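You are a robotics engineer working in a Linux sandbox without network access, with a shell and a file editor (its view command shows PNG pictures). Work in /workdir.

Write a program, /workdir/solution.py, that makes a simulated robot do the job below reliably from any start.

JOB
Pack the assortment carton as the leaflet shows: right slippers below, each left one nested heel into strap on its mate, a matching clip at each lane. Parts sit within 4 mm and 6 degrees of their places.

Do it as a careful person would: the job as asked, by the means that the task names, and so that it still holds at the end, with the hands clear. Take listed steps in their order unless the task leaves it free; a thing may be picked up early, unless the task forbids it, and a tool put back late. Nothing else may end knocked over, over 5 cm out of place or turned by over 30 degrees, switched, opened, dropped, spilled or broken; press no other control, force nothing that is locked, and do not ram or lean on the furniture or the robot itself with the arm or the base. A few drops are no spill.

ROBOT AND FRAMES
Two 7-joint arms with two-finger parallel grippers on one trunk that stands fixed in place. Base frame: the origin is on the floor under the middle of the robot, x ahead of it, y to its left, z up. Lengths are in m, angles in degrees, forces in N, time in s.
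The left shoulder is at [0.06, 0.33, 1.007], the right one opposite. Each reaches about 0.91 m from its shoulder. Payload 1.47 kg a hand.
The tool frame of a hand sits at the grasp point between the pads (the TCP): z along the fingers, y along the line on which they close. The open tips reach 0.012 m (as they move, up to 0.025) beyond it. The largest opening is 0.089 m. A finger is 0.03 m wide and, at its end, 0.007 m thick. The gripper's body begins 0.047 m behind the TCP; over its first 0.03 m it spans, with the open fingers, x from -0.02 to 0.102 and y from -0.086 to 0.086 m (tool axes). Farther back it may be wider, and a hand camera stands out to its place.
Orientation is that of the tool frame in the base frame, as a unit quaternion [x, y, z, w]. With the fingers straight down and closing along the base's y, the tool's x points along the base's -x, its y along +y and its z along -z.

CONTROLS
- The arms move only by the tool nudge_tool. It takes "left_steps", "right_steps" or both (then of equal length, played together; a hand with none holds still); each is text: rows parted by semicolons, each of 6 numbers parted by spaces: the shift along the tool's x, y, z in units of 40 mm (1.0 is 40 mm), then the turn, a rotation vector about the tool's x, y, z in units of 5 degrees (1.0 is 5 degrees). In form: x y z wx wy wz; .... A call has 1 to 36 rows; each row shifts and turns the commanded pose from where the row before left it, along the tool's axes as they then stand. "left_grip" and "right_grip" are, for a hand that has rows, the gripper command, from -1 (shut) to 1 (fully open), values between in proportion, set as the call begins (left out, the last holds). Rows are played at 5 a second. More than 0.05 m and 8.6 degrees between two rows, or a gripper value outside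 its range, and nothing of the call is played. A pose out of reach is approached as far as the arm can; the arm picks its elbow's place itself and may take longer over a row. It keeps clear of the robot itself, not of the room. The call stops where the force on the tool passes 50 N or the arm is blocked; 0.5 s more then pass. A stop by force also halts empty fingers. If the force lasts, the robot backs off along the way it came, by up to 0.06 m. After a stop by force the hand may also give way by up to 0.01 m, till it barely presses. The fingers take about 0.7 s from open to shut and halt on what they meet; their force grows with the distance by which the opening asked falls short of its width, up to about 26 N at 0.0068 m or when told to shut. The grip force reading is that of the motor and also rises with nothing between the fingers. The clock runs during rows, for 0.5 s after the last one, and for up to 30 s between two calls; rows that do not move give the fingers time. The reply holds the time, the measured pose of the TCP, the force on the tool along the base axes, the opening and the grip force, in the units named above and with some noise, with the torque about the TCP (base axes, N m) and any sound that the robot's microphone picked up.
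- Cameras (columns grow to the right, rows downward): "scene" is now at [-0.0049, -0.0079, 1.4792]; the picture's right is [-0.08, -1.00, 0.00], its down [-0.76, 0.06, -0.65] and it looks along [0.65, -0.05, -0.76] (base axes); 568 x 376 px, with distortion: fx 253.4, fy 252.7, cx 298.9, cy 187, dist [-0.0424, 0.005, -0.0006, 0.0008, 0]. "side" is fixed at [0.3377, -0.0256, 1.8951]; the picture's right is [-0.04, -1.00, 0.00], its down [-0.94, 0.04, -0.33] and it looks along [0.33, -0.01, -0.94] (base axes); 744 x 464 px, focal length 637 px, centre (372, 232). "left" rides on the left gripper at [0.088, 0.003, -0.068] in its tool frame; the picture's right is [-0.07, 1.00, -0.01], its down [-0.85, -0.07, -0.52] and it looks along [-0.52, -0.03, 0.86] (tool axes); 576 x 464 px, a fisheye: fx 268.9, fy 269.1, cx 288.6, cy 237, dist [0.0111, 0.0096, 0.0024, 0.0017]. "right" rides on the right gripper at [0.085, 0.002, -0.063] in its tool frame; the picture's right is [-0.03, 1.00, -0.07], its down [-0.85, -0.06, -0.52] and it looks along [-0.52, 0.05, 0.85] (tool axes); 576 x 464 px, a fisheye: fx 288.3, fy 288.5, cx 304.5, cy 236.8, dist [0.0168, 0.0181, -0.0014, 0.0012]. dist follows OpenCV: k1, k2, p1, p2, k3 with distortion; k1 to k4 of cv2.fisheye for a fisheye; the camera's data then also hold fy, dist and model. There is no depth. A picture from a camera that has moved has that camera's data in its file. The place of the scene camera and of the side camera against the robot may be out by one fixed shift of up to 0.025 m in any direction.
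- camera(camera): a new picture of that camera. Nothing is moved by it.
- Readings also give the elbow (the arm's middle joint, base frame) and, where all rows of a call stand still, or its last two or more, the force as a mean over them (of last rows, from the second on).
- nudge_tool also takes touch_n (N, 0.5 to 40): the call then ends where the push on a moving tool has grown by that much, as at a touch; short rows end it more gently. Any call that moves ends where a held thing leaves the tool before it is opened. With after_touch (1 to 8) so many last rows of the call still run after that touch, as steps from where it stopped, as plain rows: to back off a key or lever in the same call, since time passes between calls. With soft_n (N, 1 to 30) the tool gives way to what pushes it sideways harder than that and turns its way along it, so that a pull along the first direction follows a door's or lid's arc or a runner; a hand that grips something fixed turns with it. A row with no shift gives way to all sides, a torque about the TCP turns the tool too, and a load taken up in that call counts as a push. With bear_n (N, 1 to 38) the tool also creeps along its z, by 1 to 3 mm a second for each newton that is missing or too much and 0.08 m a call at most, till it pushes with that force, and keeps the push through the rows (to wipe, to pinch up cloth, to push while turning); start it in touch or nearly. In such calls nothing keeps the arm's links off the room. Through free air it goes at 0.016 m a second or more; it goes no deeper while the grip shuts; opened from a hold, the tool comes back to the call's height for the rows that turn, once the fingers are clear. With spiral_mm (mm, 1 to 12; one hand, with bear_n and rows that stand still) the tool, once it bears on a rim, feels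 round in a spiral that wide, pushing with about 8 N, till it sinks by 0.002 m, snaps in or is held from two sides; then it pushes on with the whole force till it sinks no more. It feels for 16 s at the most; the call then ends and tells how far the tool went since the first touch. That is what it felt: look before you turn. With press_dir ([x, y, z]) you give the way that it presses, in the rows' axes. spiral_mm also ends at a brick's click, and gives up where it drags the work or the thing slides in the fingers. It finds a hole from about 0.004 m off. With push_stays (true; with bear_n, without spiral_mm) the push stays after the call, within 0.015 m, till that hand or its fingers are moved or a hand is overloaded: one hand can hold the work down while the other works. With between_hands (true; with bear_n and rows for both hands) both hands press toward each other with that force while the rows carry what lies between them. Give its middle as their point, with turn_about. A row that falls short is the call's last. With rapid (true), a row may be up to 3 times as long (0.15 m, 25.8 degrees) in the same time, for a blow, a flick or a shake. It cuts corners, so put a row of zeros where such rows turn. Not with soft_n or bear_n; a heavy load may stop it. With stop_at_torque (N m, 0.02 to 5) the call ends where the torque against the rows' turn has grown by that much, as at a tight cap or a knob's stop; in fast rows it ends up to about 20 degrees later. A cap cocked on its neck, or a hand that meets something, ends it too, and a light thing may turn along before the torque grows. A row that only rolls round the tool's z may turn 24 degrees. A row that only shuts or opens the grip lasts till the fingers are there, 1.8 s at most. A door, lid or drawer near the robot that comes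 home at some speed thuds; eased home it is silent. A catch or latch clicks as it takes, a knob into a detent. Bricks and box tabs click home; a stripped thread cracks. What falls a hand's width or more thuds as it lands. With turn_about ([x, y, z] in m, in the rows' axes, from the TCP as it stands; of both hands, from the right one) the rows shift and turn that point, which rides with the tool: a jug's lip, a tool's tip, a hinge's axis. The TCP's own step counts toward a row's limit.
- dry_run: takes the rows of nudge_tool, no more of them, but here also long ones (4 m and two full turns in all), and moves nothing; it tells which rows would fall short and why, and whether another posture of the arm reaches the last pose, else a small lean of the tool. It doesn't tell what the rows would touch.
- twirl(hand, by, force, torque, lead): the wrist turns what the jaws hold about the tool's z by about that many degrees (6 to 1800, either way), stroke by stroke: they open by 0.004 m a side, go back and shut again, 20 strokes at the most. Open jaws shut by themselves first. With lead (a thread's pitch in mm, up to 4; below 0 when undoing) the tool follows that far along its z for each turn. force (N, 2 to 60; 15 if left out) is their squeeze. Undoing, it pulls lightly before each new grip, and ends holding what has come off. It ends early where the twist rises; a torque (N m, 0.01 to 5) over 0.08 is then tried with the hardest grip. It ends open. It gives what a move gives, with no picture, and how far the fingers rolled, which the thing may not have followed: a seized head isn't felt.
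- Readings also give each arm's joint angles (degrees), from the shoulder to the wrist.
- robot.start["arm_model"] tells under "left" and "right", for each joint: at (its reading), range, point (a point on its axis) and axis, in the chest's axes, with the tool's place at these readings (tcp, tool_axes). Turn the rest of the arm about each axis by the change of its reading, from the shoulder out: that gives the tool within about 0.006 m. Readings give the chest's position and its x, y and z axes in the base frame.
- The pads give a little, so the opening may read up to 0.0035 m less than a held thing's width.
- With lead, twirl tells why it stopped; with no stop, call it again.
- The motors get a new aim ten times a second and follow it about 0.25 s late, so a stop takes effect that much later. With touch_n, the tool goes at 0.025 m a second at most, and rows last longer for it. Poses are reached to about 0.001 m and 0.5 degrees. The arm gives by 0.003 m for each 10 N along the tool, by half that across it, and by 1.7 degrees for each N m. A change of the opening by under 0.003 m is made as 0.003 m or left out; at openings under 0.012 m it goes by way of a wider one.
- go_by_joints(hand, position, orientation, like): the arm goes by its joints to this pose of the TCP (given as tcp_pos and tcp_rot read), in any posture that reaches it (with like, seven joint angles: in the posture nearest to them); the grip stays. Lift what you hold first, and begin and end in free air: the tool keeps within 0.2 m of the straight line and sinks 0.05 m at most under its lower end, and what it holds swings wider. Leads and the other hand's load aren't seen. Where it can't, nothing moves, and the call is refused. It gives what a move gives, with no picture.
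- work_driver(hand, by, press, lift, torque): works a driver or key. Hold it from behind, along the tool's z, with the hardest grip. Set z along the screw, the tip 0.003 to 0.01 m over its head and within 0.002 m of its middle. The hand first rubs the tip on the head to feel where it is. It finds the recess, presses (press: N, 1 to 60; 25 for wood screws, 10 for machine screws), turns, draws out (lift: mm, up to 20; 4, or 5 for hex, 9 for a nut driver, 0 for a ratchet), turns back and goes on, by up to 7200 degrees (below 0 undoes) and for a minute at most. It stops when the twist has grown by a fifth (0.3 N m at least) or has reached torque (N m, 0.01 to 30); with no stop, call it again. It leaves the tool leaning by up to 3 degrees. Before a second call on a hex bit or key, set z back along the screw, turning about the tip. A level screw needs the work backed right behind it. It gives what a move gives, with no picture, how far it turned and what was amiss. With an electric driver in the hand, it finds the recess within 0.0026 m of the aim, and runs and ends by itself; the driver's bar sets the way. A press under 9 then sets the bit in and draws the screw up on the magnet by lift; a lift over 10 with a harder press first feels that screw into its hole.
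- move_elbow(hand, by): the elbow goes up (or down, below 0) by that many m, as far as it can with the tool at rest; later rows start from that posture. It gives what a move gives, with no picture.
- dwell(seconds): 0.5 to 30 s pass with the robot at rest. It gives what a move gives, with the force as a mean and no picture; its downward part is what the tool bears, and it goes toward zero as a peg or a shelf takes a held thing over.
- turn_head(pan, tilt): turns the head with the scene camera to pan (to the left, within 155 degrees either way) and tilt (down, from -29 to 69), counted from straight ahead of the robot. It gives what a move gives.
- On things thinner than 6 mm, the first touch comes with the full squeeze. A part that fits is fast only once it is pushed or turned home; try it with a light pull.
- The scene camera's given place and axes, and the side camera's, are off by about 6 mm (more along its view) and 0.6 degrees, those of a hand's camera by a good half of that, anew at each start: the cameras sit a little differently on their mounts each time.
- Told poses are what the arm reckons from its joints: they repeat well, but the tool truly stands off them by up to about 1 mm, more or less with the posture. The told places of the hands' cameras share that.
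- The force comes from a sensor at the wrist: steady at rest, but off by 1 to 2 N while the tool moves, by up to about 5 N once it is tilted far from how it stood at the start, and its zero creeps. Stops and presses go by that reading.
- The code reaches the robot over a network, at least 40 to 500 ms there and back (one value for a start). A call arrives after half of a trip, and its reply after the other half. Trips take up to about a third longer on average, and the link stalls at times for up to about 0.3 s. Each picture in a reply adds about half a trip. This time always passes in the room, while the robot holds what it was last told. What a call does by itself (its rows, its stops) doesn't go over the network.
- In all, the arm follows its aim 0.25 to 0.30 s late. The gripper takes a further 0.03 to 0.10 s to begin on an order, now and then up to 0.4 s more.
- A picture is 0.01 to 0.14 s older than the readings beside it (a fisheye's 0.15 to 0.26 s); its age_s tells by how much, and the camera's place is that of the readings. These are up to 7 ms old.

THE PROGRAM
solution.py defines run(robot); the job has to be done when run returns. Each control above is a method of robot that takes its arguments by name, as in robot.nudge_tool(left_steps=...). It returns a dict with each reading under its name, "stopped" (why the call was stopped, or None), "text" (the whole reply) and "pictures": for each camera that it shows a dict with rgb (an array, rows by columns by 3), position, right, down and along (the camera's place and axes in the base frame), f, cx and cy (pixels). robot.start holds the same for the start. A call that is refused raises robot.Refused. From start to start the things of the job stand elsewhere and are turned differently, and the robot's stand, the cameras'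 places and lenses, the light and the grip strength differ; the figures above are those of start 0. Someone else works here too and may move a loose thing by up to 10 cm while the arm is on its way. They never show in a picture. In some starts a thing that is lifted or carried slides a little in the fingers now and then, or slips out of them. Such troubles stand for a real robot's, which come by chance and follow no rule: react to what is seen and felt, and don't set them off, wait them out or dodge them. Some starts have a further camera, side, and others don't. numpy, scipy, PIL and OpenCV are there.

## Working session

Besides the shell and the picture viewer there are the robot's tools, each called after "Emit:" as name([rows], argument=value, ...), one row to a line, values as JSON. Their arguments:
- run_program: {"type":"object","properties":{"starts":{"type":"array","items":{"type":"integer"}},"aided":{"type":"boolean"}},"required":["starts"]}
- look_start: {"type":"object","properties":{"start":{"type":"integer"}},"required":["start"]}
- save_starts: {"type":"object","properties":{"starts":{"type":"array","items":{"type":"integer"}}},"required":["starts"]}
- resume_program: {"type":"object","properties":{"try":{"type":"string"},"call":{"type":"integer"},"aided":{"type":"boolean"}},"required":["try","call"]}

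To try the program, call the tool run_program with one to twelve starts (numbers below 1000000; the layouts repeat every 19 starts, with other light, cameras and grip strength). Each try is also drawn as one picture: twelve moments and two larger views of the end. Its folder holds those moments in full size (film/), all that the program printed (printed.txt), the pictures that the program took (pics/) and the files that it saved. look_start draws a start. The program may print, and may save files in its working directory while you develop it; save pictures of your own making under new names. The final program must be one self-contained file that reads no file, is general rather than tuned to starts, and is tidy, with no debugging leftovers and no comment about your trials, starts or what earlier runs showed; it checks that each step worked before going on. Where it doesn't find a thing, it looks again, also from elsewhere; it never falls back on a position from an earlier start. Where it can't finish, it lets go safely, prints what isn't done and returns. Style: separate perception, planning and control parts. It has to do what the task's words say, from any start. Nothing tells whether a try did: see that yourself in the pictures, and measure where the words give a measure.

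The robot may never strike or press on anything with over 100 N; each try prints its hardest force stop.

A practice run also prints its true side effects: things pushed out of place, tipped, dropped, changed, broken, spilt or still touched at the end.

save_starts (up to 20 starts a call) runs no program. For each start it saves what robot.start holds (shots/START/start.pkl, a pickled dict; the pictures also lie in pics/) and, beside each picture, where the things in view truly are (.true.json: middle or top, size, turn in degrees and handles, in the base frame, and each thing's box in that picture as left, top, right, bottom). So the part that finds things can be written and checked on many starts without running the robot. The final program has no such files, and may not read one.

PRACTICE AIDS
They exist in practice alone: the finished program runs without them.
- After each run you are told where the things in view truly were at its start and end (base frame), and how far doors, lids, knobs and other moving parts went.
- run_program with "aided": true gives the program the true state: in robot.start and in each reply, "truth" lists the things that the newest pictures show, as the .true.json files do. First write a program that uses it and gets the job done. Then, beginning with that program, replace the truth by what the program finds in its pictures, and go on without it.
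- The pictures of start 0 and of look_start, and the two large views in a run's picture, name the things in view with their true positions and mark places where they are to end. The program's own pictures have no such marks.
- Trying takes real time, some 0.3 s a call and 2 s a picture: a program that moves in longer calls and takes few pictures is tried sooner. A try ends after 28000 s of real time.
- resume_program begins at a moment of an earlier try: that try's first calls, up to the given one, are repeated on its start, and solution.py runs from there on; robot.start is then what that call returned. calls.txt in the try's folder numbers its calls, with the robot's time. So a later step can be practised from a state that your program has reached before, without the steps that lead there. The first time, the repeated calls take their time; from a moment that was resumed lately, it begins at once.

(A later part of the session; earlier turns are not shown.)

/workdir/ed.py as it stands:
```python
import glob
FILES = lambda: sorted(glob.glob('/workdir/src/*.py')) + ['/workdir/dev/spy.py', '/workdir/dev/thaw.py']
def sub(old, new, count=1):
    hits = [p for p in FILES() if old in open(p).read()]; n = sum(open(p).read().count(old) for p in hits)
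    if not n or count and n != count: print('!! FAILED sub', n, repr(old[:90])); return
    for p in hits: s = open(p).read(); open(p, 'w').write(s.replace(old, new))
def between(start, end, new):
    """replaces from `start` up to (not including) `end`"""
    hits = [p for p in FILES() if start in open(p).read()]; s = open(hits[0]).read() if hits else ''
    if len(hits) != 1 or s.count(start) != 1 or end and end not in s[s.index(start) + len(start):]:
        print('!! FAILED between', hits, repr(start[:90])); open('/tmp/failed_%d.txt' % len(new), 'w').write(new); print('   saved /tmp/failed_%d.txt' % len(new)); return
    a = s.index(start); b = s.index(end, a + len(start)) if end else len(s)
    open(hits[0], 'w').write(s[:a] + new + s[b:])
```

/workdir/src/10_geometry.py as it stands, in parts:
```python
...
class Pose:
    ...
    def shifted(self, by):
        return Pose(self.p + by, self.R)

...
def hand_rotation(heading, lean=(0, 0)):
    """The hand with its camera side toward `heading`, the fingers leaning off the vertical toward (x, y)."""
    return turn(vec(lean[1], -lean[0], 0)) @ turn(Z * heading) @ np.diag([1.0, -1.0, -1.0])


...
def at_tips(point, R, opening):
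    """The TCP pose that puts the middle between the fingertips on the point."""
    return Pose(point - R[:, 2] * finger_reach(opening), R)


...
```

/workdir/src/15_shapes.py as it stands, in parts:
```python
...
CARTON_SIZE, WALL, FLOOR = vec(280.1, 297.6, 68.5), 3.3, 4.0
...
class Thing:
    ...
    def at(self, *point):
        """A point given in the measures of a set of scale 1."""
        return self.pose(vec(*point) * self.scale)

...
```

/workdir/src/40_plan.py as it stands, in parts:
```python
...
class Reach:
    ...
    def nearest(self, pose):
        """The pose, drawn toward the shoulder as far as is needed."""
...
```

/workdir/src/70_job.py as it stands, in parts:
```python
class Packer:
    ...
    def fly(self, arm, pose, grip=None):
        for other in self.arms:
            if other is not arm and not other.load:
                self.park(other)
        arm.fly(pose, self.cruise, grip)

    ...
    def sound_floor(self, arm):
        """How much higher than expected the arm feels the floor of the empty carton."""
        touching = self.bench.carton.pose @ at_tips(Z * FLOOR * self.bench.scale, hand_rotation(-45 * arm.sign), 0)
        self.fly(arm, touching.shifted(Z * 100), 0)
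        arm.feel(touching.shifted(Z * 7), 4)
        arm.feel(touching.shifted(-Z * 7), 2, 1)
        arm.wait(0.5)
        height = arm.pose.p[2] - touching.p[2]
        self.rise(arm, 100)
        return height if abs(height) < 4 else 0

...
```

Emit:
run_program(starts=[145,155,156,158,159,160,161,162,163,165,166,167], aided=true)

```text
start 145: the program ran to its end; ended at 86 s after 39 calls; force stops 0; side effects: none; picture: runs/036_start145/film.png
truly, at the start (base frame, m): slotted end piece middle [0.687, -0.179, 0.766], turned 5.0 degrees; slotted end piece middle [0.727, -0.216, 0.766], turned 1.0 degrees; card divider middle [0.633, 0.277, 0.776], turned -180.0 degrees; card divider middle [0.654, 0.251, 0.776], turned -180.0 degrees; card divider middle [0.654, 0.225, 0.776], turned -180.0 degrees; small pink right-foot slipper middle [0.59, -0.376, 0.766], turned -179.0 degrees; small pink left-foot slipper middle [0.542, 0.436, 0.766], turned -149.0 degrees; pink size clip middle [0.892, -0.185, 0.756], turned -2.0 degrees; small green right-foot slipper middle [0.891, -0.332, 0.766], turned 6.0 degrees; small green left-foot slipper middle [0.834, 0.454, 0.766], turned -165.0 degrees; green size clip middle [0.622, -0.28, 0.756], turned -5.0 degrees; small blue right-foot slipper middle [0.675, -0.378, 0.766], turned -171.0 degrees; small blue left-foot slipper middle [0.774, -0.369, 0.766], turned 3.0 degrees; blue size clip middle [0.731, -0.273, 0.756], turned -25.0 degrees; small white right-foot slipper middle [0.641, 0.41, 0.766], turned 178.0 degrees; small white left-foot slipper middle [0.747, 0.416, 0.766], turned -180.0 degrees
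truly, at the end (base frame, m): slotted end piece middle [0.687, -0.179, 0.766], turned 5.0 degrees; slotted end piece middle [0.727, -0.216, 0.766], turned 1.0 degrees; card divider middle [0.633, 0.277, 0.776], turned -180.0 degrees; card divider middle [0.654, 0.251, 0.776], turned -180.0 degrees; card divider middle [0.654, 0.225, 0.776], turned -180.0 degrees; small pink right-foot slipper middle [0.59, -0.376, 0.766], turned -179.0 degrees; small pink left-foot slipper middle [0.542, 0.436, 0.766], turned -149.0 degrees; pink size clip middle [0.892, -0.185, 0.756], turned -2.0 degrees; small green right-foot slipper middle [0.891, -0.332, 0.766], turned 6.0 degrees; small green left-foot slipper middle [0.834, 0.454, 0.766], turned -165.0 degrees; green size clip middle [0.622, -0.28, 0.756], turned -5.0 degrees; small blue right-foot slipper middle [0.675, -0.378, 0.766], turned -171.0 degrees; small blue left-foot slipper middle [0.774, -0.369, 0.766], turned 3.0 degrees; blue size clip middle [0.731, -0.273, 0.756], turned -25.0 degrees; small white right-foot slipper middle [0.641, 0.41, 0.766], turned 178.0 degrees; small white left-foot slipper middle [0.747, 0.416, 0.766], turned -180.0 degrees
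Stopped: the right hand did not get where it was sent.
Not in place: far end piece, near end piece, right divider, middle divider, left divider, right slipper of lane 1, right slipper of lane 2, right slipper of lane 3, right slipper of lane 4, left slipper of lane 1, left slipper of lane 2, left slipper of lane 3, left slipper of lane 4, clip of lane 1, clip of lane 2, clip of lane 3, clip of lane 4.

start 155: the program ran to its end; ended at 105 s after 47 calls; force stops 0; side effects: none; picture: runs/036_start155/film.png
truly, at the start (base frame, m): slotted end piece middle [0.708, -0.299, 0.771], turned -7.0 degrees; slotted end piece middle [0.639, -0.34, 0.771], turned -2.0 degrees; card divider middle [0.745, 0.164, 0.781], turned -173.0 degrees; card divider middle [0.748, 0.138, 0.781], turned -173.0 degrees; card divider middle [0.751, 0.112, 0.781], turned -173.0 degrees; small pink right-foot slipper middle [0.61, -0.502, 0.771], turned 166.0 degrees; small pink left-foot slipper middle [0.778, 0.31, 0.771], turned 4.0 degrees; pink size clip middle [0.777, -0.41, 0.761], turned -177.0 degrees; small green right-foot slipper middle [0.809, -0.526, 0.771], turned -14.0 degrees; small green left-foot slipper middle [0.692, -0.497, 0.771], turned 167.0 degrees; green size clip middle [0.609, -0.394, 0.761], turned 152.0 degrees; small blue right-foot slipper middle [0.92, 0.28, 0.771], turned -177.0 degrees; small blue left-foot slipper middle [0.703, 0.289, 0.771], turned 4.0 degrees; blue size clip middle [0.691, -0.373, 0.761], turned -178.0 degrees; small white right-foot slipper middle [0.606, 0.262, 0.771], turned 154.0 degrees; small white left-foot slipper middle [0.511, -0.519, 0.771], turned -19.0 degrees
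truly, at the end (base frame, m): slotted end piece middle [0.708, -0.299, 0.771], turned -7.0 degrees; slotted end piece middle [0.639, -0.34, 0.771], turned -2.0 degrees; card divider middle [0.745, 0.164, 0.781], turned -173.0 degrees; card divider middle [0.748, 0.138, 0.781], turned -173.0 degrees; card divider middle [0.751, 0.112, 0.781], turned -173.0 degrees; small pink right-foot slipper middle [0.61, -0.502, 0.771], turned 166.0 degrees; small pink left-foot slipper middle [0.778, 0.31, 0.771], turned 4.0 degrees; pink size clip middle [0.777, -0.41, 0.761], turned -177.0 degrees; small green right-foot slipper middle [0.809, -0.526, 0.771], turned -14.0 degrees; small green left-foot slipper middle [0.692, -0.497, 0.771], turned 167.0 degrees; green size clip middle [0.609, -0.394, 0.761], turned 152.0 degrees; small blue right-foot slipper middle [0.92, 0.28, 0.771], turned -177.0 degrees; small blue left-foot slipper middle [0.703, 0.289, 0.771], turned 4.0 degrees; blue size clip middle [0.691, -0.373, 0.761], turned -178.0 degrees; small white right-foot slipper middle [0.606, 0.262, 0.771], turned 154.0 degrees; small white left-foot slipper middle [0.511, -0.519, 0.771], turned -19.0 degrees
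Stopped: the left hand did not get where it was sent.
Not in place: far end piece, near end piece, right divider, middle divider, left divider, right slipper of lane 1, right slipper of lane 2, right slipper of lane 3, right slipper of lane 4, left slipper of lane 1, left slipper of lane 2, left slipper of lane 3, left slipper of lane 4, clip of lane 1, clip of lane 2, clip of lane 3, clip of lane 4.

start 156: the program ran to its end; ended at 104 s after 46 calls; force stops 0; side effects: none; picture: runs/036_start156/film.png
truly, at the start (base frame, m): slotted end piece middle [0.666, -0.21, 0.768], turned 0.0 degrees; slotted end piece middle [0.658, -0.27, 0.768], turned 0.0 degrees; card divider middle [0.711, 0.243, 0.778], turned -166.0 degrees; card divider middle [0.718, 0.218, 0.778], turned -166.0 degrees; card divider middle [0.724, 0.192, 0.778], turned -166.0 degrees; small pink right-foot slipper middle [0.75, 0.373, 0.768], turned 166.0 degrees; small pink left-foot slipper middle [0.557, 0.359, 0.768], turned 12.0 degrees; pink size clip middle [0.553, -0.309, 0.757], turned 2.0 degrees; small green right-foot slipper middle [0.894, -0.395, 0.768], turned 25.0 degrees; small green left-foot slipper middle [0.766, -0.438, 0.768], turned -21.0 degrees; green size clip middle [0.648, -0.324, 0.757], turned 6.0 degrees; small blue right-foot slipper middle [0.929, 0.38, 0.768], turned 170.0 degrees; small blue left-foot slipper middle [0.556, -0.463, 0.768], turned 6.0 degrees; blue size clip middle [0.79, -0.336, 0.757], turned 29.0 degrees; small white right-foot slipper middle [0.655, -0.441, 0.768], turned 6.0 degrees; small white left-foot slipper middle [0.643, 0.372, 0.768], turned -14.0 degrees
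truly, at the end (base frame, m): slotted end piece middle [0.666, -0.21, 0.768], turned 0.0 degrees; slotted end piece middle [0.658, -0.27, 0.768], turned 0.0 degrees; card divider middle [0.711, 0.243, 0.778], turned -166.0 degrees; card divider middle [0.718, 0.218, 0.778], turned -166.0 degrees; card divider middle [0.724, 0.192, 0.778], turned -166.0 degrees; small pink right-foot slipper middle [0.75, 0.373, 0.768], turned 166.0 degrees; small pink left-foot slipper middle [0.557, 0.359, 0.768], turned 12.0 degrees; pink size clip middle [0.553, -0.309, 0.757], turned 2.0 degrees; small green right-foot slipper middle [0.894, -0.395, 0.768], turned 25.0 degrees; small green left-foot slipper middle [0.766, -0.438, 0.768], turned -21.0 degrees; green size clip middle [0.648, -0.324, 0.757], turned 6.0 degrees; small blue right-foot slipper middle [0.929, 0.38, 0.768], turned 170.0 degrees; small blue left-foot slipper middle [0.556, -0.463, 0.768], turned 6.0 degrees; blue size clip middle [0.79, -0.336, 0.757], turned 29.0 degrees; small white right-foot slipper middle [0.655, -0.441, 0.768], turned 6.0 degrees; small white left-foot slipper middle [0.643, 0.372, 0.768], turned -14.0 degrees
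Stopped: the left hand did not get where it was sent.
Not in place: far end piece, near end piece, right divider, middle divider, left divider, right slipper of lane 1, right slipper of lane 2, right slipper of lane 3, right slipper of lane 4, left slipper of lane 1, left slipper of lane 2, left slipper of lane 3, left slipper of lane 4, clip of lane 1, clip of lane 2, clip of lane 3, clip of lane 4.

start 158: the program ran to its end; ended at 104 s after 46 calls; force stops 0; side effects: none; picture: runs/036_start158/film.png
truly, at the start (base frame, m): slotted end piece middle [0.702, -0.337, 0.757], turned -12.0 degrees; slotted end piece middle [0.615, -0.368, 0.757], turned -14.0 degrees; card divider middle [0.729, 0.118, 0.767], turned 167.0 degrees; card divider middle [0.723, 0.091, 0.767], turned -13.0 degrees; card divider middle [0.717, 0.065, 0.767], turned 167.0 degrees; small pink right-foot slipper middle [0.601, 0.281, 0.757], turned -23.0 degrees; small pink left-foot slipper middle [0.714, -0.564, 0.757], turned -2.0 degrees; pink size clip middle [0.489, -0.305, 0.746], turned -15.0 degrees; small green right-foot slipper middle [0.808, -0.565, 0.757], turned -31.0 degrees; small green left-foot slipper middle [0.472, -0.55, 0.757], turned 172.0 degrees; green size clip middle [0.598, -0.45, 0.746], turned -19.0 degrees; small blue right-foot slipper middle [0.891, 0.192, 0.757], turned -162.0 degrees; small blue left-foot slipper middle [0.797, 0.231, 0.757], turned -9.0 degrees; blue size clip middle [0.699, -0.425, 0.746], turned -15.0 degrees; small white right-foot slipper middle [0.583, -0.552, 0.757], turned 12.0 degrees; small white left-foot slipper middle [0.701, 0.268, 0.757], turned -1.0 degrees
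truly, at the end (base frame, m): slotted end piece middle [0.702, -0.337, 0.757], turned -12.0 degrees; slotted end piece middle [0.615, -0.368, 0.757], turned -14.0 degrees; card divider middle [0.729, 0.118, 0.767], turned 167.0 degrees; card divider middle [0.723, 0.091, 0.767], turned -13.0 degrees; card divider middle [0.717, 0.065, 0.767], turned 167.0 degrees; small pink right-foot slipper middle [0.601, 0.281, 0.757], turned -23.0 degrees; small pink left-foot slipper middle [0.714, -0.564, 0.757], turned -2.0 degrees; pink size clip middle [0.489, -0.305, 0.746], turned -15.0 degrees; small green right-foot slipper middle [0.808, -0.565, 0.757], turned -31.0 degrees; small green left-foot slipper middle [0.472, -0.55, 0.757], turned 172.0 degrees; green size clip middle [0.598, -0.45, 0.746], turned -19.0 degrees; small blue right-foot slipper middle [0.891, 0.192, 0.757], turned -162.0 degrees; small blue left-foot slipper middle [0.797, 0.231, 0.757], turned -9.0 degrees; blue size clip middle [0.699, -0.425, 0.746], turned -15.0 degrees; small white right-foot slipper middle [0.583, -0.552, 0.757], turned 12.0 degrees; small white left-foot slipper middle [0.701, 0.268, 0.757], turned -1.0 degrees
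Stopped: the left hand did not get where it was sent.
Not in place: far end piece, near end piece, right divider, middle divider, left divider, right slipper of lane 1, right slipper of lane 2, right slipper of lane 3, right slipper of lane 4, left slipper of lane 1, left slipper of lane 2, left slipper of lane 3, left slipper of lane 4, clip of lane 1, clip of lane 2, clip of lane 3, clip of lane 4.

start 159: the program ran to its end; ended at 109 s after 45 calls; force stops 0; side effects: none; picture: runs/036_start159/film.png
truly, at the start (base frame, m): slotted end piece middle [0.684, -0.249, 0.759], turned -9.0 degrees; slotted end piece middle [0.649, -0.288, 0.759], turned -6.0 degrees; card divider middle [0.713, 0.207, 0.769], turned 170.0 degrees; card divider middle [0.708, 0.18, 0.769], turned 170.0 degrees; card divider middle [0.704, 0.153, 0.769], turned 170.0 degrees; small pink right-foot slipper middle [0.855, -0.492, 0.759], turned -176.0 degrees; small pink left-foot slipper middle [0.525, -0.489, 0.759], turned 162.0 degrees; pink size clip middle [0.711, -0.377, 0.748], turned 20.0 degrees; small green right-foot slipper middle [0.557, 0.354, 0.759], turned 179.0 degrees; small green left-foot slipper middle [0.722, -0.48, 0.759], turned -6.0 degrees; green size clip middle [0.847, -0.315, 0.748], turned -131.0 degrees; small blue right-foot slipper middle [0.906, 0.341, 0.759], turned -174.0 degrees; small blue left-foot slipper middle [0.763, 0.349, 0.759], turned -24.0 degrees; blue size clip middle [0.516, -0.351, 0.748], turned 165.0 degrees; small white right-foot slipper middle [0.637, -0.463, 0.759], turned -9.0 degrees; small white left-foot slipper middle [0.667, 0.34, 0.759], turned -5.0 degrees
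truly, at the end (base frame, m): slotted end piece middle [0.684, -0.249, 0.759], turned -9.0 degrees; slotted end piece middle [0.649, -0.288, 0.759], turned -6.0 degrees; card divider middle [0.713, 0.207, 0.769], turned 170.0 degrees; card divider middle [0.708, 0.18, 0.769], turned 170.0 degrees; card divider middle [0.704, 0.153, 0.769], turned 170.0 degrees; small pink right-foot slipper middle [0.855, -0.492, 0.759], turned -176.0 degrees; small pink left-foot slipper middle [0.525, -0.489, 0.759], turned 162.0 degrees; pink size clip middle [0.711, -0.377, 0.748], turned 20.0 degrees; small green right-foot slipper middle [0.557, 0.354, 0.759], turned 179.0 degrees; small green left-foot slipper middle [0.722, -0.48, 0.759], turned -6.0 degrees; green size clip middle [0.847, -0.315, 0.748], turned -131.0 degrees; small blue right-foot slipper middle [0.906, 0.341, 0.759], turned -174.0 degrees; small blue left-foot slipper middle [0.763, 0.349, 0.759], turned -24.0 degrees; blue size clip middle [0.516, -0.351, 0.748], turned 165.0 degrees; small white right-foot slipper middle [0.637, -0.463, 0.759], turned -9.0 degrees; small white left-foot slipper middle [0.667, 0.34, 0.759], turned -5.0 degrees
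Stopped: the left hand did not get where it was sent.
Not in place: far end piece, near end piece, right divider, middle divider, left divider, right slipper of lane 1, right slipper of lane 2, right slipper of lane 3, right slipper of lane 4, left slipper of lane 1, left slipper of lane 2, left slipper of lane 3, left slipper of lane 4, clip of lane 1, clip of lane 2, clip of lane 3, clip of lane 4.

start 160: the program ran to its end; ended at 108 s after 47 calls; force stops 0; side effects: none; picture: runs/036_start160/film.png
truly, at the start (base frame, m): slotted end piece middle [0.667, -0.274, 0.755], turned -2.0 degrees; slotted end piece middle [0.682, -0.333, 0.755], turned -10.0 degrees; card divider middle [0.727, 0.168, 0.766], turned -175.0 degrees; card divider middle [0.73, 0.14, 0.766], turned -175.0 degrees; card divider middle [0.732, 0.113, 0.766], turned -175.0 degrees; small pink right-foot slipper middle [0.598, 0.299, 0.755], turned -6.0 degrees; small pink left-foot slipper middle [0.618, -0.502, 0.755], turned -4.0 degrees; pink size clip middle [0.691, -0.368, 0.745], turned -9.0 degrees; small green right-foot slipper middle [0.887, -0.46, 0.755], turned -14.0 degrees; small green left-foot slipper middle [0.676, 0.297, 0.755], turned -6.0 degrees; green size clip middle [0.795, -0.411, 0.745], turned 178.0 degrees; small blue right-foot slipper middle [0.717, -0.504, 0.755], turned -16.0 degrees; small blue left-foot slipper middle [0.781, 0.296, 0.755], turned 172.0 degrees; blue size clip middle [0.561, -0.363, 0.745], turned 129.0 degrees; small white right-foot slipper middle [0.889, 0.27, 0.755], turned 174.0 degrees; small white left-foot slipper middle [0.534, -0.495, 0.755], turned 11.0 degrees
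truly, at the end (base frame, m): slotted end piece middle [0.667, -0.274, 0.755], turned -2.0 degrees; slotted end piece middle [0.682, -0.333, 0.755], turned -10.0 degrees; card divider middle [0.727, 0.168, 0.766], turned -175.0 degrees; card divider middle [0.73, 0.14, 0.766], turned -175.0 degrees; card divider middle [0.732, 0.113, 0.766], turned -175.0 degrees; small pink right-foot slipper middle [0.598, 0.299, 0.755], turned -6.0 degrees; small pink left-foot slipper middle [0.618, -0.502, 0.755], turned -4.0 degrees; pink size clip middle [0.691, -0.368, 0.745], turned -9.0 degrees; small green right-foot slipper middle [0.887, -0.46, 0.755], turned -14.0 degrees; small green left-foot slipper middle [0.676, 0.297, 0.755], turned -6.0 degrees; green size clip middle [0.795, -0.411, 0.745], turned 178.0 degrees; small blue right-foot slipper middle [0.717, -0.504, 0.755], turned -16.0 degrees; small blue left-foot slipper middle [0.781, 0.296, 0.755], turned 172.0 degrees; blue size clip middle [0.561, -0.363, 0.745], turned 129.0 degrees; small white right-foot slipper middle [0.889, 0.27, 0.755], turned 174.0 degrees; small white left-foot slipper middle [0.534, -0.495, 0.755], turned 11.0 degrees
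Stopped: the left hand did not get where it was sent.
Not in place: far end piece, near end piece, right divider, middle divider, left divider, right slipper of lane 1, right slipper of lane 2, right slipper of lane 3, right slipper of lane 4, left slipper of lane 1, left slipper of lane 2, left slipper of lane 3, left slipper of lane 4, clip of lane 1, clip of lane 2, clip of lane 3, clip of lane 4.

start 161: the program ran to its end; ended at 104 s after 46 calls; force stops 0; side effects: none; picture: runs/036_start161/film.png
truly, at the start (base frame, m): slotted end piece middle [0.642, -0.237, 0.761], turned -8.0 degrees; slotted end piece middle [0.634, -0.296, 0.761], turned -4.0 degrees; card divider middle [0.758, 0.197, 0.771], turned -176.0 degrees; card divider middle [0.76, 0.171, 0.771], turned -176.0 degrees; card divider middle [0.762, 0.145, 0.771], turned -176.0 degrees; small pink right-foot slipper middle [0.548, -0.484, 0.761], turned 164.0 degrees; small pink left-foot slipper middle [0.738, -0.468, 0.761], turned -13.0 degrees; pink size clip middle [0.634, -0.33, 0.751], turned 172.0 degrees; small green right-foot slipper middle [0.896, -0.336, 0.761], turned 18.0 degrees; small green left-foot slipper middle [0.551, 0.325, 0.761], turned -172.0 degrees; green size clip middle [0.692, -0.354, 0.751], turned 19.0 degrees; small blue right-foot slipper middle [0.722, 0.313, 0.761], turned -10.0 degrees; small blue left-foot slipper middle [0.638, -0.435, 0.761], turned 2.0 degrees; blue size clip middle [0.573, -0.335, 0.751], turned 174.0 degrees; small white right-foot slipper middle [0.86, 0.362, 0.761], turned 4.0 degrees; small white left-foot slipper middle [0.634, 0.316, 0.761], turned 16.0 degrees
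truly, at the end (base frame, m): slotted end piece middle [0.642, -0.237, 0.761], turned -8.0 degrees; slotted end piece middle [0.634, -0.296, 0.761], turned -4.0 degrees; card divider middle [0.758, 0.197, 0.771], turned -176.0 degrees; card divider middle [0.76, 0.171, 0.771], turned -176.0 degrees; card divider middle [0.762, 0.145, 0.771], turned -176.0 degrees; small pink right-foot slipper middle [0.548, -0.484, 0.761], turned 164.0 degrees; small pink left-foot slipper middle [0.738, -0.468, 0.761], turned -13.0 degrees; pink size clip middle [0.634, -0.33, 0.751], turned 172.0 degrees; small green right-foot slipper middle [0.896, -0.336, 0.761], turned 18.0 degrees; small green left-foot slipper middle [0.551, 0.325, 0.761], turned -172.0 degrees; green size clip middle [0.692, -0.354, 0.751], turned 19.0 degrees; small blue right-foot slipper middle [0.722, 0.313, 0.761], turned -10.0 degrees; small blue left-foot slipper middle [0.638, -0.435, 0.761], turned 2.0 degrees; blue size clip middle [0.573, -0.335, 0.751], turned 174.0 degrees; small white right-foot slipper middle [0.86, 0.362, 0.761], turned 4.0 degrees; small white left-foot slipper middle [0.634, 0.316, 0.761], turned 16.0 degrees
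Stopped: the left hand did not get where it was sent.
Not in place: far end piece, near end piece, right divider, middle divider, left divider, right slipper of lane 1, right slipper of lane 2, right slipper of lane 3, right slipper of lane 4, left slipper of lane 1, left slipper of lane 2, left slipper of lane 3, left slipper of lane 4, clip of lane 1, clip of lane 2, clip of lane 3, clip of lane 4.

start 162: the program ran to its end; ended at 121 s after 45 calls; force stops 0; side effects: none; picture: runs/036_start162/film.png
truly, at the start (base frame, m): slotted end piece middle [0.682, -0.271, 0.756], turned 3.0 degrees; slotted end piece middle [0.69, -0.313, 0.756], turned -2.0 degrees; card divider middle [0.715, 0.186, 0.767], turned 164.0 degrees; card divider middle [0.708, 0.16, 0.767], turned 164.0 degrees; card divider middle [0.7, 0.135, 0.767], turned 164.0 degrees; small pink right-foot slipper middle [0.601, 0.36, 0.756], turned 1.0 degrees; small pink left-foot slipper middle [0.795, 0.278, 0.756], turned -174.0 degrees; pink size clip middle [0.725, -0.363, 0.746], turned -179.0 degrees; small green right-foot slipper middle [0.911, -0.447, 0.756], turned 0.0 degrees; small green left-foot slipper middle [0.761, -0.473, 0.756], turned 5.0 degrees; green size clip middle [0.668, -0.396, 0.746], turned 24.0 degrees; small blue right-foot slipper middle [0.878, 0.287, 0.756], turned -180.0 degrees; small blue left-foot slipper middle [0.545, -0.516, 0.756], turned 7.0 degrees; blue size clip middle [0.605, -0.363, 0.746], turned -36.0 degrees; small white right-foot slipper middle [0.649, -0.509, 0.756], turned -24.0 degrees; small white left-foot slipper middle [0.674, 0.313, 0.756], turned -16.0 degrees
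truly, at the end (base frame, m): slotted end piece middle [0.682, -0.271, 0.756], turned 3.0 degrees; slotted end piece middle [0.69, -0.313, 0.756], turned -2.0 degrees; card divider middle [0.715, 0.186, 0.767], turned 164.0 degrees; card divider middle [0.708, 0.16, 0.767], turned 164.0 degrees; card divider middle [0.7, 0.135, 0.767], turned 164.0 degrees; small pink right-foot slipper middle [0.601, 0.36, 0.756], turned 1.0 degrees; small pink left-foot slipper middle [0.795, 0.278, 0.756], turned -174.0 degrees; pink size clip middle [0.725, -0.363, 0.746], turned -179.0 degrees; small green right-foot slipper middle [0.911, -0.447, 0.756], turned 0.0 degrees; small green left-foot slipper middle [0.761, -0.473, 0.756], turned 5.0 degrees; green size clip middle [0.668, -0.396, 0.746], turned 24.0 degrees; small blue right-foot slipper middle [0.878, 0.287, 0.756], turned -180.0 degrees; small blue left-foot slipper middle [0.545, -0.516, 0.756], turned 7.0 degrees; blue size clip middle [0.605, -0.363, 0.746], turned -36.0 degrees; small white right-foot slipper middle [0.649, -0.509, 0.756], turned -24.0 degrees; small white left-foot slipper middle [0.674, 0.313, 0.756], turned -16.0 degrees
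Stopped: the left hand did not get where it was sent.
Not in place: far end piece, near end piece, right divider, middle divider, left divider, right slipper of lane 1, right slipper of lane 2, right slipper of lane 3, right slipper of lane 4, left slipper of lane 1, left slipper of lane 2, left slipper of lane 3, left slipper of lane 4, clip of lane 1, clip of lane 2, clip of lane 3, clip of lane 4.

start 163: the program ran to its end; ended at 121 s after 46 calls; force stops 0; side effects: none; picture: runs/036_start163/film.png
truly, at the start (base frame, m): slotted end piece middle [0.647, -0.258, 0.755], turned 2.0 degrees; slotted end piece middle [0.628, -0.315, 0.755], turned 8.0 degrees; card divider middle [0.714, 0.197, 0.76], turned -174.0 degrees; card divider middle [0.715, 0.151, 0.765], turned -174.0 degrees; card divider middle [0.731, 0.109, 0.76], turned -172.0 degrees; small pink right-foot slipper middle [0.582, 0.363, 0.755], turned 8.0 degrees; small pink left-foot slipper middle [0.773, -0.46, 0.755], turned -9.0 degrees; pink size clip middle [0.709, -0.402, 0.745], turned -13.0 degrees; small green right-foot slipper middle [0.883, 0.26, 0.755], turned -180.0 degrees; small green left-foot slipper middle [0.515, -0.452, 0.755], turned -8.0 degrees; green size clip middle [0.653, -0.395, 0.745], turned -12.0 degrees; small blue right-foot slipper middle [0.915, -0.463, 0.755], turned -35.0 degrees; small blue left-foot slipper middle [0.77, 0.28, 0.755], turned 172.0 degrees; blue size clip middle [0.838, -0.374, 0.745], turned 15.0 degrees; small white right-foot slipper middle [0.624, -0.497, 0.755], turned -6.0 degrees; small white left-foot slipper middle [0.667, 0.325, 0.755], turned -1.0 degrees
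truly, at the end (base frame, m): slotted end piece middle [0.647, -0.258, 0.755], turned 2.0 degrees; slotted end piece middle [0.628, -0.315, 0.755], turned 8.0 degrees; card divider middle [0.714, 0.197, 0.76], turned -174.0 degrees; card divider middle [0.715, 0.151, 0.765], turned -174.0 degrees; card divider middle [0.731, 0.109, 0.76], turned -172.0 degrees; small pink right-foot slipper middle [0.582, 0.363, 0.755], turned 8.0 degrees; small pink left-foot slipper middle [0.773, -0.46, 0.755], turned -9.0 degrees; pink size clip middle [0.709, -0.402, 0.745], turned -13.0 degrees; small green right-foot slipper middle [0.883, 0.26, 0.755], turned -180.0 degrees; small green left-foot slipper middle [0.515, -0.452, 0.755], turned -8.0 degrees; green size clip middle [0.653, -0.395, 0.745], turned -12.0 degrees; small blue right-foot slipper middle [0.915, -0.463, 0.755], turned -35.0 degrees; small blue left-foot slipper middle [0.77, 0.28, 0.755], turned 172.0 degrees; blue size clip middle [0.838, -0.374, 0.745], turned 15.0 degrees; small white right-foot slipper middle [0.624, -0.497, 0.755], turned -6.0 degrees; small white left-foot slipper middle [0.667, 0.325, 0.755], turned -1.0 degrees
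Stopped: the left hand did not get where it was sent.
Not in place: far end piece, near end piece, right divider, middle divider, left divider, right slipper of lane 1, right slipper of lane 2, right slipper of lane 3, right slipper of lane 4, left slipper of lane 1, left slipper of lane 2, left slipper of lane 3, left slipper of lane 4, clip of lane 1, clip of lane 2, clip of lane 3, clip of lane 4.

start 165: the program ran to its end; ended at 115 s after 47 calls; force stops 0; side effects: none; picture: runs/036_start165/film.png
truly, at the start (base frame, m): slotted end piece middle [0.652, -0.333, 0.758], turned -6.0 degrees; slotted end piece middle [0.604, -0.391, 0.758], turned -10.0 degrees; card divider middle [0.736, 0.124, 0.769], turned 174.0 degrees; card divider middle [0.733, 0.096, 0.769], turned 174.0 degrees; card divider middle [0.73, 0.069, 0.769], turned 174.0 degrees; small pink right-foot slipper middle [0.613, 0.289, 0.758], turned -1.0 degrees; small pink left-foot slipper middle [0.483, -0.551, 0.758], turned 160.0 degrees; pink size clip middle [0.717, -0.488, 0.747], turned 2.0 degrees; small green right-foot slipper middle [0.577, -0.567, 0.758], turned 6.0 degrees; small green left-foot slipper middle [0.655, -0.588, 0.758], turned 1.0 degrees; green size clip middle [0.522, -0.415, 0.747], turned -20.0 degrees; small blue right-foot slipper middle [0.91, 0.262, 0.758], turned 153.0 degrees; small blue left-foot slipper middle [0.784, 0.228, 0.758], turned -12.0 degrees; blue size clip middle [0.766, -0.473, 0.747], turned -6.0 degrees; small white right-foot slipper middle [0.896, -0.485, 0.758], turned -32.0 degrees; small white left-foot slipper middle [0.701, 0.244, 0.758], turned 3.0 degrees
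truly, at the end (base frame, m): slotted end piece middle [0.652, -0.333, 0.758], turned -6.0 degrees; slotted end piece middle [0.604, -0.391, 0.758], turned -10.0 degrees; card divider middle [0.736, 0.124, 0.769], turned 174.0 degrees; card divider middle [0.733, 0.096, 0.769], turned 174.0 degrees; card divider middle [0.73, 0.069, 0.769], turned 174.0 degrees; small pink right-foot slipper middle [0.613, 0.289, 0.758], turned -1.0 degrees; small pink left-foot slipper middle [0.483, -0.551, 0.758], turned 160.0 degrees; pink size clip middle [0.717, -0.488, 0.747], turned 2.0 degrees; small green right-foot slipper middle [0.577, -0.567, 0.758], turned 6.0 degrees; small green left-foot slipper middle [0.655, -0.588, 0.758], turned 1.0 degrees; green size clip middle [0.522, -0.415, 0.747], turned -20.0 degrees; small blue right-foot slipper middle [0.91, 0.262, 0.758], turned 153.0 degrees; small blue left-foot slipper middle [0.784, 0.228, 0.758], turned -12.0 degrees; blue size clip middle [0.766, -0.473, 0.747], turned -6.0 degrees; small white right-foot slipper middle [0.896, -0.485, 0.758], turned -32.0 degrees; small white left-foot slipper middle [0.701, 0.244, 0.758], turned 3.0 degrees
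Stopped: the left hand did not get where it was sent.
Not in place: far end piece, near end piece, right divider, middle divider, left divider, right slipper of lane 1, right slipper of lane 2, right slipper of lane 3, right slipper of lane 4, left slipper of lane 1, left slipper of lane 2, left slipper of lane 3, left slipper of lane 4, clip of lane 1, clip of lane 2, clip of lane 3, clip of lane 4.

start 166: the program ran to its end; ended at 100 s after 44 calls; force stops 0; side effects: none; picture: runs/036_start166/film.png
truly, at the start (base frame, m): slotted end piece middle [0.676, -0.231, 0.769], turned -6.0 degrees; slotted end piece middle [0.656, -0.273, 0.769], turned -6.0 degrees; card divider middle [0.661, 0.24, 0.779], turned 167.0 degrees; card divider middle [0.655, 0.214, 0.779], turned 167.0 degrees; card divider middle [0.658, 0.167, 0.775], turned 171.0 degrees; small pink right-foot slipper middle [0.57, 0.393, 0.769], turned -25.0 degrees; small pink left-foot slipper middle [0.616, -0.437, 0.769], turned 167.0 degrees; pink size clip middle [0.801, -0.317, 0.758], turned 10.0 degrees; small green right-foot slipper middle [0.857, -0.429, 0.769], turned -18.0 degrees; small green left-foot slipper middle [0.724, -0.421, 0.769], turned 166.0 degrees; green size clip middle [0.566, -0.363, 0.758], turned 0.0 degrees; small blue right-foot slipper middle [0.661, 0.353, 0.769], turned 169.0 degrees; small blue left-foot slipper middle [0.527, -0.475, 0.769], turned 2.0 degrees; blue size clip middle [0.691, -0.322, 0.758], turned 16.0 degrees; small white right-foot slipper middle [0.905, 0.334, 0.769], turned 139.0 degrees; small white left-foot slipper middle [0.753, 0.335, 0.769], turned 9.0 degrees
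truly, at the end (base frame, m): slotted end piece middle [0.676, -0.231, 0.769], turned -6.0 degrees; slotted end piece middle [0.656, -0.273, 0.769], turned -6.0 degrees; card divider middle [0.661, 0.24, 0.779], turned 167.0 degrees; card divider middle [0.655, 0.214, 0.779], turned 167.0 degrees; card divider middle [0.658, 0.167, 0.775], turned 171.0 degrees; small pink right-foot slipper middle [0.57, 0.393, 0.769], turned -25.0 degrees; small pink left-foot slipper middle [0.616, -0.437, 0.769], turned 167.0 degrees; pink size clip middle [0.801, -0.317, 0.758], turned 10.0 degrees; small green right-foot slipper middle [0.857, -0.429, 0.769], turned -18.0 degrees; small green left-foot slipper middle [0.724, -0.421, 0.769], turned 166.0 degrees; green size clip middle [0.566, -0.363, 0.758], turned 0.0 degrees; small blue right-foot slipper middle [0.661, 0.353, 0.769], turned 169.0 degrees; small blue left-foot slipper middle [0.527, -0.475, 0.769], turned 2.0 degrees; blue size clip middle [0.691, -0.322, 0.758], turned 16.0 degrees; small white right-foot slipper middle [0.905, 0.334, 0.769], turned 139.0 degrees; small white left-foot slipper middle [0.753, 0.335, 0.769], turned 9.0 degrees
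Stopped: the left hand did not get where it was sent.
Not in place: far end piece, near end piece, right divider, middle divider, left divider, right slipper of lane 1, right slipper of lane 2, right slipper of lane 3, right slipper of lane 4, left slipper of lane 1, left slipper of lane 2, left slipper of lane 3, left slipper of lane 4, clip of lane 1, clip of lane 2, clip of lane 3, clip of lane 4.

start 167: the program ran to its end; ended at 101 s after 46 calls; force stops 0; side effects: none; picture: runs/036_start167/film.png
truly, at the start (base frame, m): slotted end piece middle [0.675, -0.281, 0.768], turned -12.0 degrees; slotted end piece middle [0.692, -0.319, 0.768], turned -11.0 degrees; card divider middle [0.697, 0.184, 0.779], turned 172.0 degrees; card divider middle [0.693, 0.157, 0.779], turned 172.0 degrees; card divider middle [0.668, 0.114, 0.774], turned 170.0 degrees; small pink right-foot slipper middle [0.68, 0.311, 0.768], turned 178.0 degrees; small pink left-foot slipper middle [0.725, -0.504, 0.768], turned -10.0 degrees; pink size clip middle [0.65, -0.346, 0.757], turned 8.0 degrees; small green right-foot slipper middle [0.6, 0.303, 0.768], turned 2.0 degrees; small green left-foot slipper middle [0.768, 0.315, 0.768], turned -178.0 degrees; green size clip middle [0.691, -0.366, 0.757], turned 23.0 degrees; small blue right-foot slipper middle [0.629, -0.454, 0.768], turned -17.0 degrees; small blue left-foot slipper middle [0.532, -0.463, 0.768], turned 2.0 degrees; blue size clip middle [0.588, -0.366, 0.757], turned 175.0 degrees; small white right-foot slipper middle [0.873, -0.497, 0.768], turned 19.0 degrees; small white left-foot slipper middle [0.89, 0.31, 0.768], turned -25.0 degrees
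truly, at the end (base frame, m): slotted end piece middle [0.675, -0.281, 0.768], turned -12.0 degrees; slotted end piece middle [0.692, -0.319, 0.768], turned -11.0 degrees; card divider middle [0.697, 0.184, 0.779], turned 172.0 degrees; card divider middle [0.693, 0.157, 0.779], turned 172.0 degrees; card divider middle [0.668, 0.114, 0.774], turned 170.0 degrees; small pink right-foot slipper middle [0.68, 0.311, 0.768], turned 178.0 degrees; small pink left-foot slipper middle [0.725, -0.504, 0.768], turned -10.0 degrees; pink size clip middle [0.65, -0.346, 0.757], turned 8.0 degrees; small green right-foot slipper middle [0.6, 0.303, 0.768], turned 2.0 degrees; small green left-foot slipper middle [0.768, 0.315, 0.768], turned -178.0 degrees; green size clip middle [0.691, -0.366, 0.757], turned 23.0 degrees; small blue right-foot slipper middle [0.629, -0.454, 0.768], turned -17.0 degrees; small blue left-foot slipper middle [0.532, -0.463, 0.768], turned 2.0 degrees; blue size clip middle [0.588, -0.366, 0.757], turned 175.0 degrees; small white right-foot slipper middle [0.873, -0.497, 0.768], turned 19.0 degrees; small white left-foot slipper middle [0.89, 0.31, 0.768], turned -25.0 degrees
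Stopped: the left hand did not get where it was sent.
Not in place: far end piece, near end piece, right divider, middle divider, left divider, right slipper of lane 1, right slipper of lane 2, right slipper of lane 3, right slipper of lane 4, left slipper of lane 1, left slipper of lane 2, left slipper of lane 3, left slipper of lane 4, clip of lane 1, clip of lane 2, clip of lane 3, clip of lane 4.
```

```bash
cd /workdir && for s in 145 155 160; do echo "--- $s"; grep -v BAD runs/036_start$s/log.txt | cut -c1-330 | head -20; done; grep -h offset runs/036*/log.txt
```

```text
--- 145
6|8 unwound [0. 0.1 0.3] [-18. 12. -3. 99. 1. 70. -1.]
8|12 unwound [0.2 -0.2 -0.3] [-1. 13. -22. 98. 5. 70. -4.]
20|33 found [701.3 40.5 742.3] 3.19 0.9949 0.93
34|63 found [699. 39.7 748.2] 2.59 0.9807 0.73
37|80 TEXT right hand out of reach, approached as far as the arm can: row 16 (row 16: the arm is stretched; short by 0.016 m and 0.0 degrees) [29. 69. 4. 22. -4. 90. -17.]
37|80 MISS it fell short [-29.6 -7.4 -21.5] [29. 69. 4. 22. -4. 90. -17.]
--- 155
6|8 unwound [0.1 -0.5 -0.2] [-19. 12. -2. 99. 0. 70. -1.]
8|12 unwound [-0.1 0.1 -0.2] [-6. 12. -17. 98. 4. 70. -3.]
21|34 found [682.6 -93.5 746.6] -6.46 0.9847 0.86
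35|64 found [683.4 -94.8 747.7] -6.22 0.9867 0.87
41|89 felt [0.2 0.5 -7.1] [-0.1 -0. -0.1] 1 True F [0.5 -0.4 0.6]
43|92 offset [0.7 -0.7 -0.1] 0.84
45|100 TEXT left hand out of reach, approached as far as the arm can: row 16 (row 16: the arm is stretched; short by 0.022 m and 0.0 degrees) [32. 66. 10. 26. -9. 88. -15.]
45|100 MISS it fell short [-42. 12.7 -24.3] [32. 66. 10. 26. -9. 88. -15.]
--- 160
6|8 unwound [-0. -0.3 0.3] [-19. 12. -2. 99. 0. 70. -1.]
8|12 unwound [-0. 0.1 0. ] [0. 13. -23. 99. 5. 70. -5.]
20|34 found [684.3 -91.5 731.6] -4.65 1.0222 0.91
34|65 found [685. -91.3 730.9] -4.79 1.0296 0.81
35|76 MISS None [-3.3 -1.1 2.1] [-6. 12. -16. 100. 4. 69. -3.]
40|90 felt [0. 0.2 -7.7] [-0.3 0. 0. ] 1 True F [0.1 0.1 0.6]
42|92 offset [0.7 0.3 -0.7] 0.91
45|102 TEXT left hand out of reach, approached as far as the arm can: row 17 (row 17: the arm is stretched; short by 0.019 m and 0.0 degrees) [32. 70. 8. 22. -7. 89. -14.]
45|102 MISS it fell short [-38.3 11.4 -20.6] [32. 70. 8. 22. -7. 89. -14.]
43|92 offset [0.7 -0.7 -0.1] 0.84
41|89 offset [0.1 0.3 -1.1] 0.90
43|91 offset [0.3 -0.2 -0.5] 0.89
41|94 offset [-0.3 0. -0.5] 0.77
42|92 offset [0.7 0.3 -0.7] 0.91
42|89 offset [-0.4 0.3 -0.8] 0.78
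42|107 offset [-0.1 -0.2 -0. ] 0.90
42|106 offset [-0.7 0.5 0. ] 0.86
43|100 offset [0.3 0.3 0.3] 0.75
40|86 offset [-0. 0. -0.2] 0.87
43|89 offset [0.4 0.9 -0.6] 0.90
```

```bash
cd /workdir && grep -n "def sound_floor" -A 12 src/70_job.py && python - <<'E'
import sys; sys.path.insert(0,'/workdir')
from ed import *
sub("""        touching = self.bench.carton.pose @ at_tips(Z * FLOOR * self.bench.scale, hand_rotation(-45 * arm.sign), 0)
        self.fly(arm, touching.shifted(Z * 100), 0)
""", """        spot = self.bench.carton.at(-70, 70 * arm.sign, FLOOR)
        touching = arm.reach.nearest(at_tips(spot, hand_rotation(-45 * arm.sign), 0))
        self.fly(arm, arm.reach.nearest(touching.shifted(Z * 100)), 0)
""")
E
./build dev; cat src/10_geometry.py | sed -n 1,145p
```

```text
70:    def sound_floor(self, arm):
71-        """How much higher than expected the arm feels the floor of the empty carton."""
72-        touching = self.bench.carton.pose @ at_tips(Z * FLOOR * self.bench.scale, hand_rotation(-45 * arm.sign), 0)
73-        self.fly(arm, touching.shifted(Z * 100), 0)
74-        arm.feel(touching.shifted(Z * 7), 4)
75-        arm.feel(touching.shifted(-Z * 7), 2, 1)
76-        arm.wait(0.5)
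77-        height = arm.pose.p[2] - touching.p[2]
78-        self.rise(arm, 100)
79-        return height if abs(height) < 4 else 0
80-
81-    def calibrate(self):
82-        """Finds the carton, and by it the errors of each arm and of its camera, and how that tints the pictures."""
2385 solution.py
"""Packs the assortment carton: end pieces, dividers, right slippers, left slippers, clips.

Lengths are in mm and angles in degrees; only View and Arm deal in the robot's metres.
The parts' measures are those of a set of scale 1. The set's true scale is taken from the carton.
"""
import collections
import contextlib
import copy
import functools
import itertools

import cv2
import numpy as np
from scipy import fft
from scipy.interpolate import CubicSpline
from scipy.optimize import linear_sum_assignment
from scipy.spatial.transform import Rotation

# ======================================================================================================
# Geometry
# ======================================================================================================

X, Y, Z = np.eye(3)
WIDE = 89.0  # the fingers' largest opening


def vec(*values):
    return np.array(values, float)


def unit(v):
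    return v / (np.linalg.norm(v, axis=-1, keepdims=True) + 1e-12)


def wrap(angle, period=360):
    return (angle + period / 2) % period - period / 2


def sin(angle):
    return np.sin(np.radians(angle))


def cos(angle):
    return np.cos(np.radians(angle))


def arccos(value):
    return np.degrees(np.arccos(np.clip(value, -1, 1)))


def toward(angle):
    return vec(cos(angle), sin(angle), 0)


def bearing(v):
    return np.degrees(np.arctan2(v[1], v[0]))


def turn(rotation_vector):
    return cv2.Rodrigues(np.radians(rotation_vector))[0]


def angle_of(R):
    return arccos((np.trace(R) - 1) / 2)


class Pose:
    """A rigid frame. `a @ b` chains two frames, `a(points)` maps points out of the frame."""

    def __init__(self, p=(0, 0, 0), R=None, yaw=0):
        self.p = np.array(p, float)
        self.R = turn(Z * yaw) if R is None else R

    def __matmul__(self, other):
        return Pose(self(other.p), self.R @ other.R)

    def __call__(self, points):
        return np.asarray(points, float) @ self.R.T + self.p

    @property
    def inverse(self):
        return Pose(-self.p @ self.R, self.R.T)

    @property
    def yaw(self):
        return bearing(self.R[:, 0])

    @property
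    def tilt(self):
        return arccos(self.R[2, 2])

    def shifted(self, by):
        return Pose(self.p + by, self.R)

    def turned(self, rotation_vector, about=None):
        R, about = turn(rotation_vector), self.p if about is None else about
        return Pose(about + R @ (self.p - about), R @ self.R)


class Box:
    def __init__(self, pose, low, high):
        self.pose, self.low, self.high = pose, vec(*low), vec(*high)

    def distance(self, points):
        """Signed distance of each point: below zero inside the box."""
        local = self.pose.inverse(points)
        out = np.maximum(self.low - local, local - self.high)
        return np.linalg.norm(np.maximum(out, 0), axis=-1) + np.minimum(out.max(-1), 0)

    def hides(self, eye, points, margin):
        """Whether the box, grown by the margin, stands between the eye and each point."""
        inward = self.pose.inverse
        origin = inward(eye)
        ray = inward(points) - origin + 1e-9
        a, b = (self.low - margin - origin) / ray, (self.high + margin - origin) / ray
        return np.maximum(np.minimum(a, b).max(-1), 0) < np.minimum(np.maximum(a, b).min(-1), 1)


def hand_rotation(heading, lean=(0, 0)):
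    """The hand with its camera side toward `heading`, the fingers leaning off the vertical toward (x, y)."""
    return turn(vec(lean[1], -lean[0], 0)) @ turn(Z * heading) @ np.diag([1.0, -1.0, -1.0])


def heading_and_lean(R):
    lean = unit(R[:2, 2]) * arccos(-R[2, 2])
    return bearing(turn(vec(-lean[1], lean[0], 0)) @ R[:, 0]), lean


def finger_reach(opening):
    """How far the fingertips stand beyond the TCP at this opening."""
    return np.sqrt(55.0 ** 2 - (opening / 2 - 9) ** 2) - 30.07


def at_tips(point, R, opening):
    """The TCP pose that puts the middle between the fingertips on the point."""
    return Pose(point - R[:, 2] * finger_reach(opening), R)


def way_out(hand):
    """The steepest way up along the faces of the pads."""
    return unit(Z - hand.R[:, 1] * hand.R[2, 1])


class Trouble(Exception):
    """A step did not go as planned."""
```

Emit:
run_program(starts=[145,158], aided=true)

```text
start 145: the program ran to its end; ended at 3618 s after 1450 calls; force stops 0; side effects: none; picture: runs/037_start145/film.png
truly, at the start (base frame, m): slotted end piece middle [0.687, -0.179, 0.766], turned 5.0 degrees; slotted end piece middle [0.727, -0.216, 0.766], turned 1.0 degrees; card divider middle [0.633, 0.277, 0.776], turned -180.0 degrees; card divider middle [0.654, 0.251, 0.776], turned -180.0 degrees; card divider middle [0.654, 0.225, 0.776], turned -180.0 degrees; small pink right-foot slipper middle [0.59, -0.376, 0.766], turned -179.0 degrees; small pink left-foot slipper middle [0.542, 0.436, 0.766], turned -149.0 degrees; pink size clip middle [0.892, -0.185, 0.756], turned -2.0 degrees; small green right-foot slipper middle [0.891, -0.332, 0.766], turned 6.0 degrees; small green left-foot slipper middle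 [0.834, 0.454, 0.766], turned -165.0 degrees; green size clip middle [0.622, -0.28, 0.756], turned -5.0 degrees; small blue right-foot slipper middle [0.675, -0.378, 0.766], turned -171.0 degrees; small blue left-foot slipper middle [0.774, -0.369, 0.766], turned 3.0 degrees; blue size clip middle [0.731, -0.273, 0.756], turned -25.0 degrees; small white right-foot slipper middle [0.641, 0.41, 0.766], turned 178.0 degrees; small white left-foot slipper middle [0.747, 0.416, 0.766], turned -180.0 degrees
truly, at the end (base frame, m): slotted end piece middle [0.828, 0.048, 0.77], turned -87.0 degrees; slotted end piece middle [0.573, 0.034, 0.77], turned 93.0 degrees; card divider middle [0.697, 0.113, 0.776], turned -177.0 degrees; card divider middle [0.7, 0.04, 0.776], turned -177.0 degrees; card divider middle [0.705, -0.031, 0.776], turned -177.0 degrees; small pink right-foot slipper middle [0.727, 0.151, 0.77], turned -89.0 degrees; small pink left-foot slipper middle [0.664, 0.147, 0.787], turned 92.0 degrees; pink size clip middle [0.558, 0.144, 0.808], turned 93.0 degrees; small green right-foot slipper middle [0.73, 0.078, 0.77], turned -87.0 degrees; small green left-foot slipper middle [0.666, 0.073, 0.787], turned 92.0 degrees; green size clip middle [0.562, 0.069, 0.808], turned 93.0 degrees; small blue right-foot slipper middle [0.734, 0.004, 0.77], turned -87.0 degrees; small blue left-foot slipper middle [0.671, 0.002, 0.787], turned 92.0 degrees; blue size clip middle [0.566, -0.004, 0.808], turned 93.0 degrees; small white right-foot slipper middle [0.74, -0.068, 0.77], turned -87.0 degrees; small white left-foot slipper middle [0.674, -0.072, 0.787], turned 92.0 degrees
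Not in place: far end piece.

start 158: the program ran to its end; ended at 1384 s after 646 calls; force stops 0; side effects: none; picture: runs/037_start158/film.png
truly, at the start (base frame, m): slotted end piece middle [0.702, -0.337, 0.757], turned -12.0 degrees; slotted end piece middle [0.615, -0.368, 0.757], turned -14.0 degrees; card divider middle [0.729, 0.118, 0.767], turned 167.0 degrees; card divider middle [0.723, 0.091, 0.767], turned -13.0 degrees; card divider middle [0.717, 0.065, 0.767], turned 167.0 degrees; small pink right-foot slipper middle [0.601, 0.281, 0.757], turned -23.0 degrees; small pink left-foot slipper middle [0.714, -0.564, 0.757], turned -2.0 degrees; pink size clip middle [0.489, -0.305, 0.746], turned -15.0 degrees; small green right-foot slipper middle [0.808, -0.565, 0.757], turned -31.0 degrees; small green left-foot slipper middle [0.472, -0.55, 0.757], turned 172.0 degrees; green size clip middle [0.598, -0.45, 0.746], turned -19.0 degrees; small blue right-foot slipper middle [0.891, 0.192, 0.757], turned -162.0 degrees; small blue left-foot slipper middle [0.797, 0.231, 0.757], turned -9.0 degrees; blue size clip middle [0.699, -0.425, 0.746], turned -15.0 degrees; small white right-foot slipper middle [0.583, -0.552, 0.757], turned 12.0 degrees; small white left-foot slipper middle [0.701, 0.268, 0.757], turned -1.0 degrees
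truly, at the end (base frame, m): slotted end piece middle [0.805, -0.152, 0.761], turned -100.0 degrees; slotted end piece middle [0.548, -0.108, 0.761], turned 80.0 degrees; card divider middle [0.689, -0.057, 0.766], turned 170.0 degrees; card divider middle [0.677, -0.13, 0.766], turned -10.0 degrees; card divider middle [0.665, -0.203, 0.766], turned 170.0 degrees; small pink right-foot slipper middle [0.726, -0.026, 0.761], turned -98.0 degrees; small pink left-foot slipper middle [0.665, -0.016, 0.778], turned 81.0 degrees; pink size clip middle [0.557, 0.004, 0.799], turned 80.0 degrees; small green right-foot slipper middle [0.716, -0.098, 0.761], turned -98.0 degrees; small green left-foot slipper middle [0.652, -0.087, 0.778], turned 80.0 degrees; green size clip middle [0.544, -0.07, 0.799], turned 80.0 degrees; small blue right-foot slipper middle [0.702, -0.172, 0.761], turned -98.0 degrees; small blue left-foot slipper middle [0.641, -0.161, 0.778], turned 80.0 degrees; blue size clip middle [0.532, -0.144, 0.799], turned 80.0 degrees; small white right-foot slipper middle [0.69, -0.244, 0.761], turned -100.0 degrees; small white left-foot slipper middle [0.626, -0.235, 0.778], turned 80.0 degrees
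The carton is packed.
```

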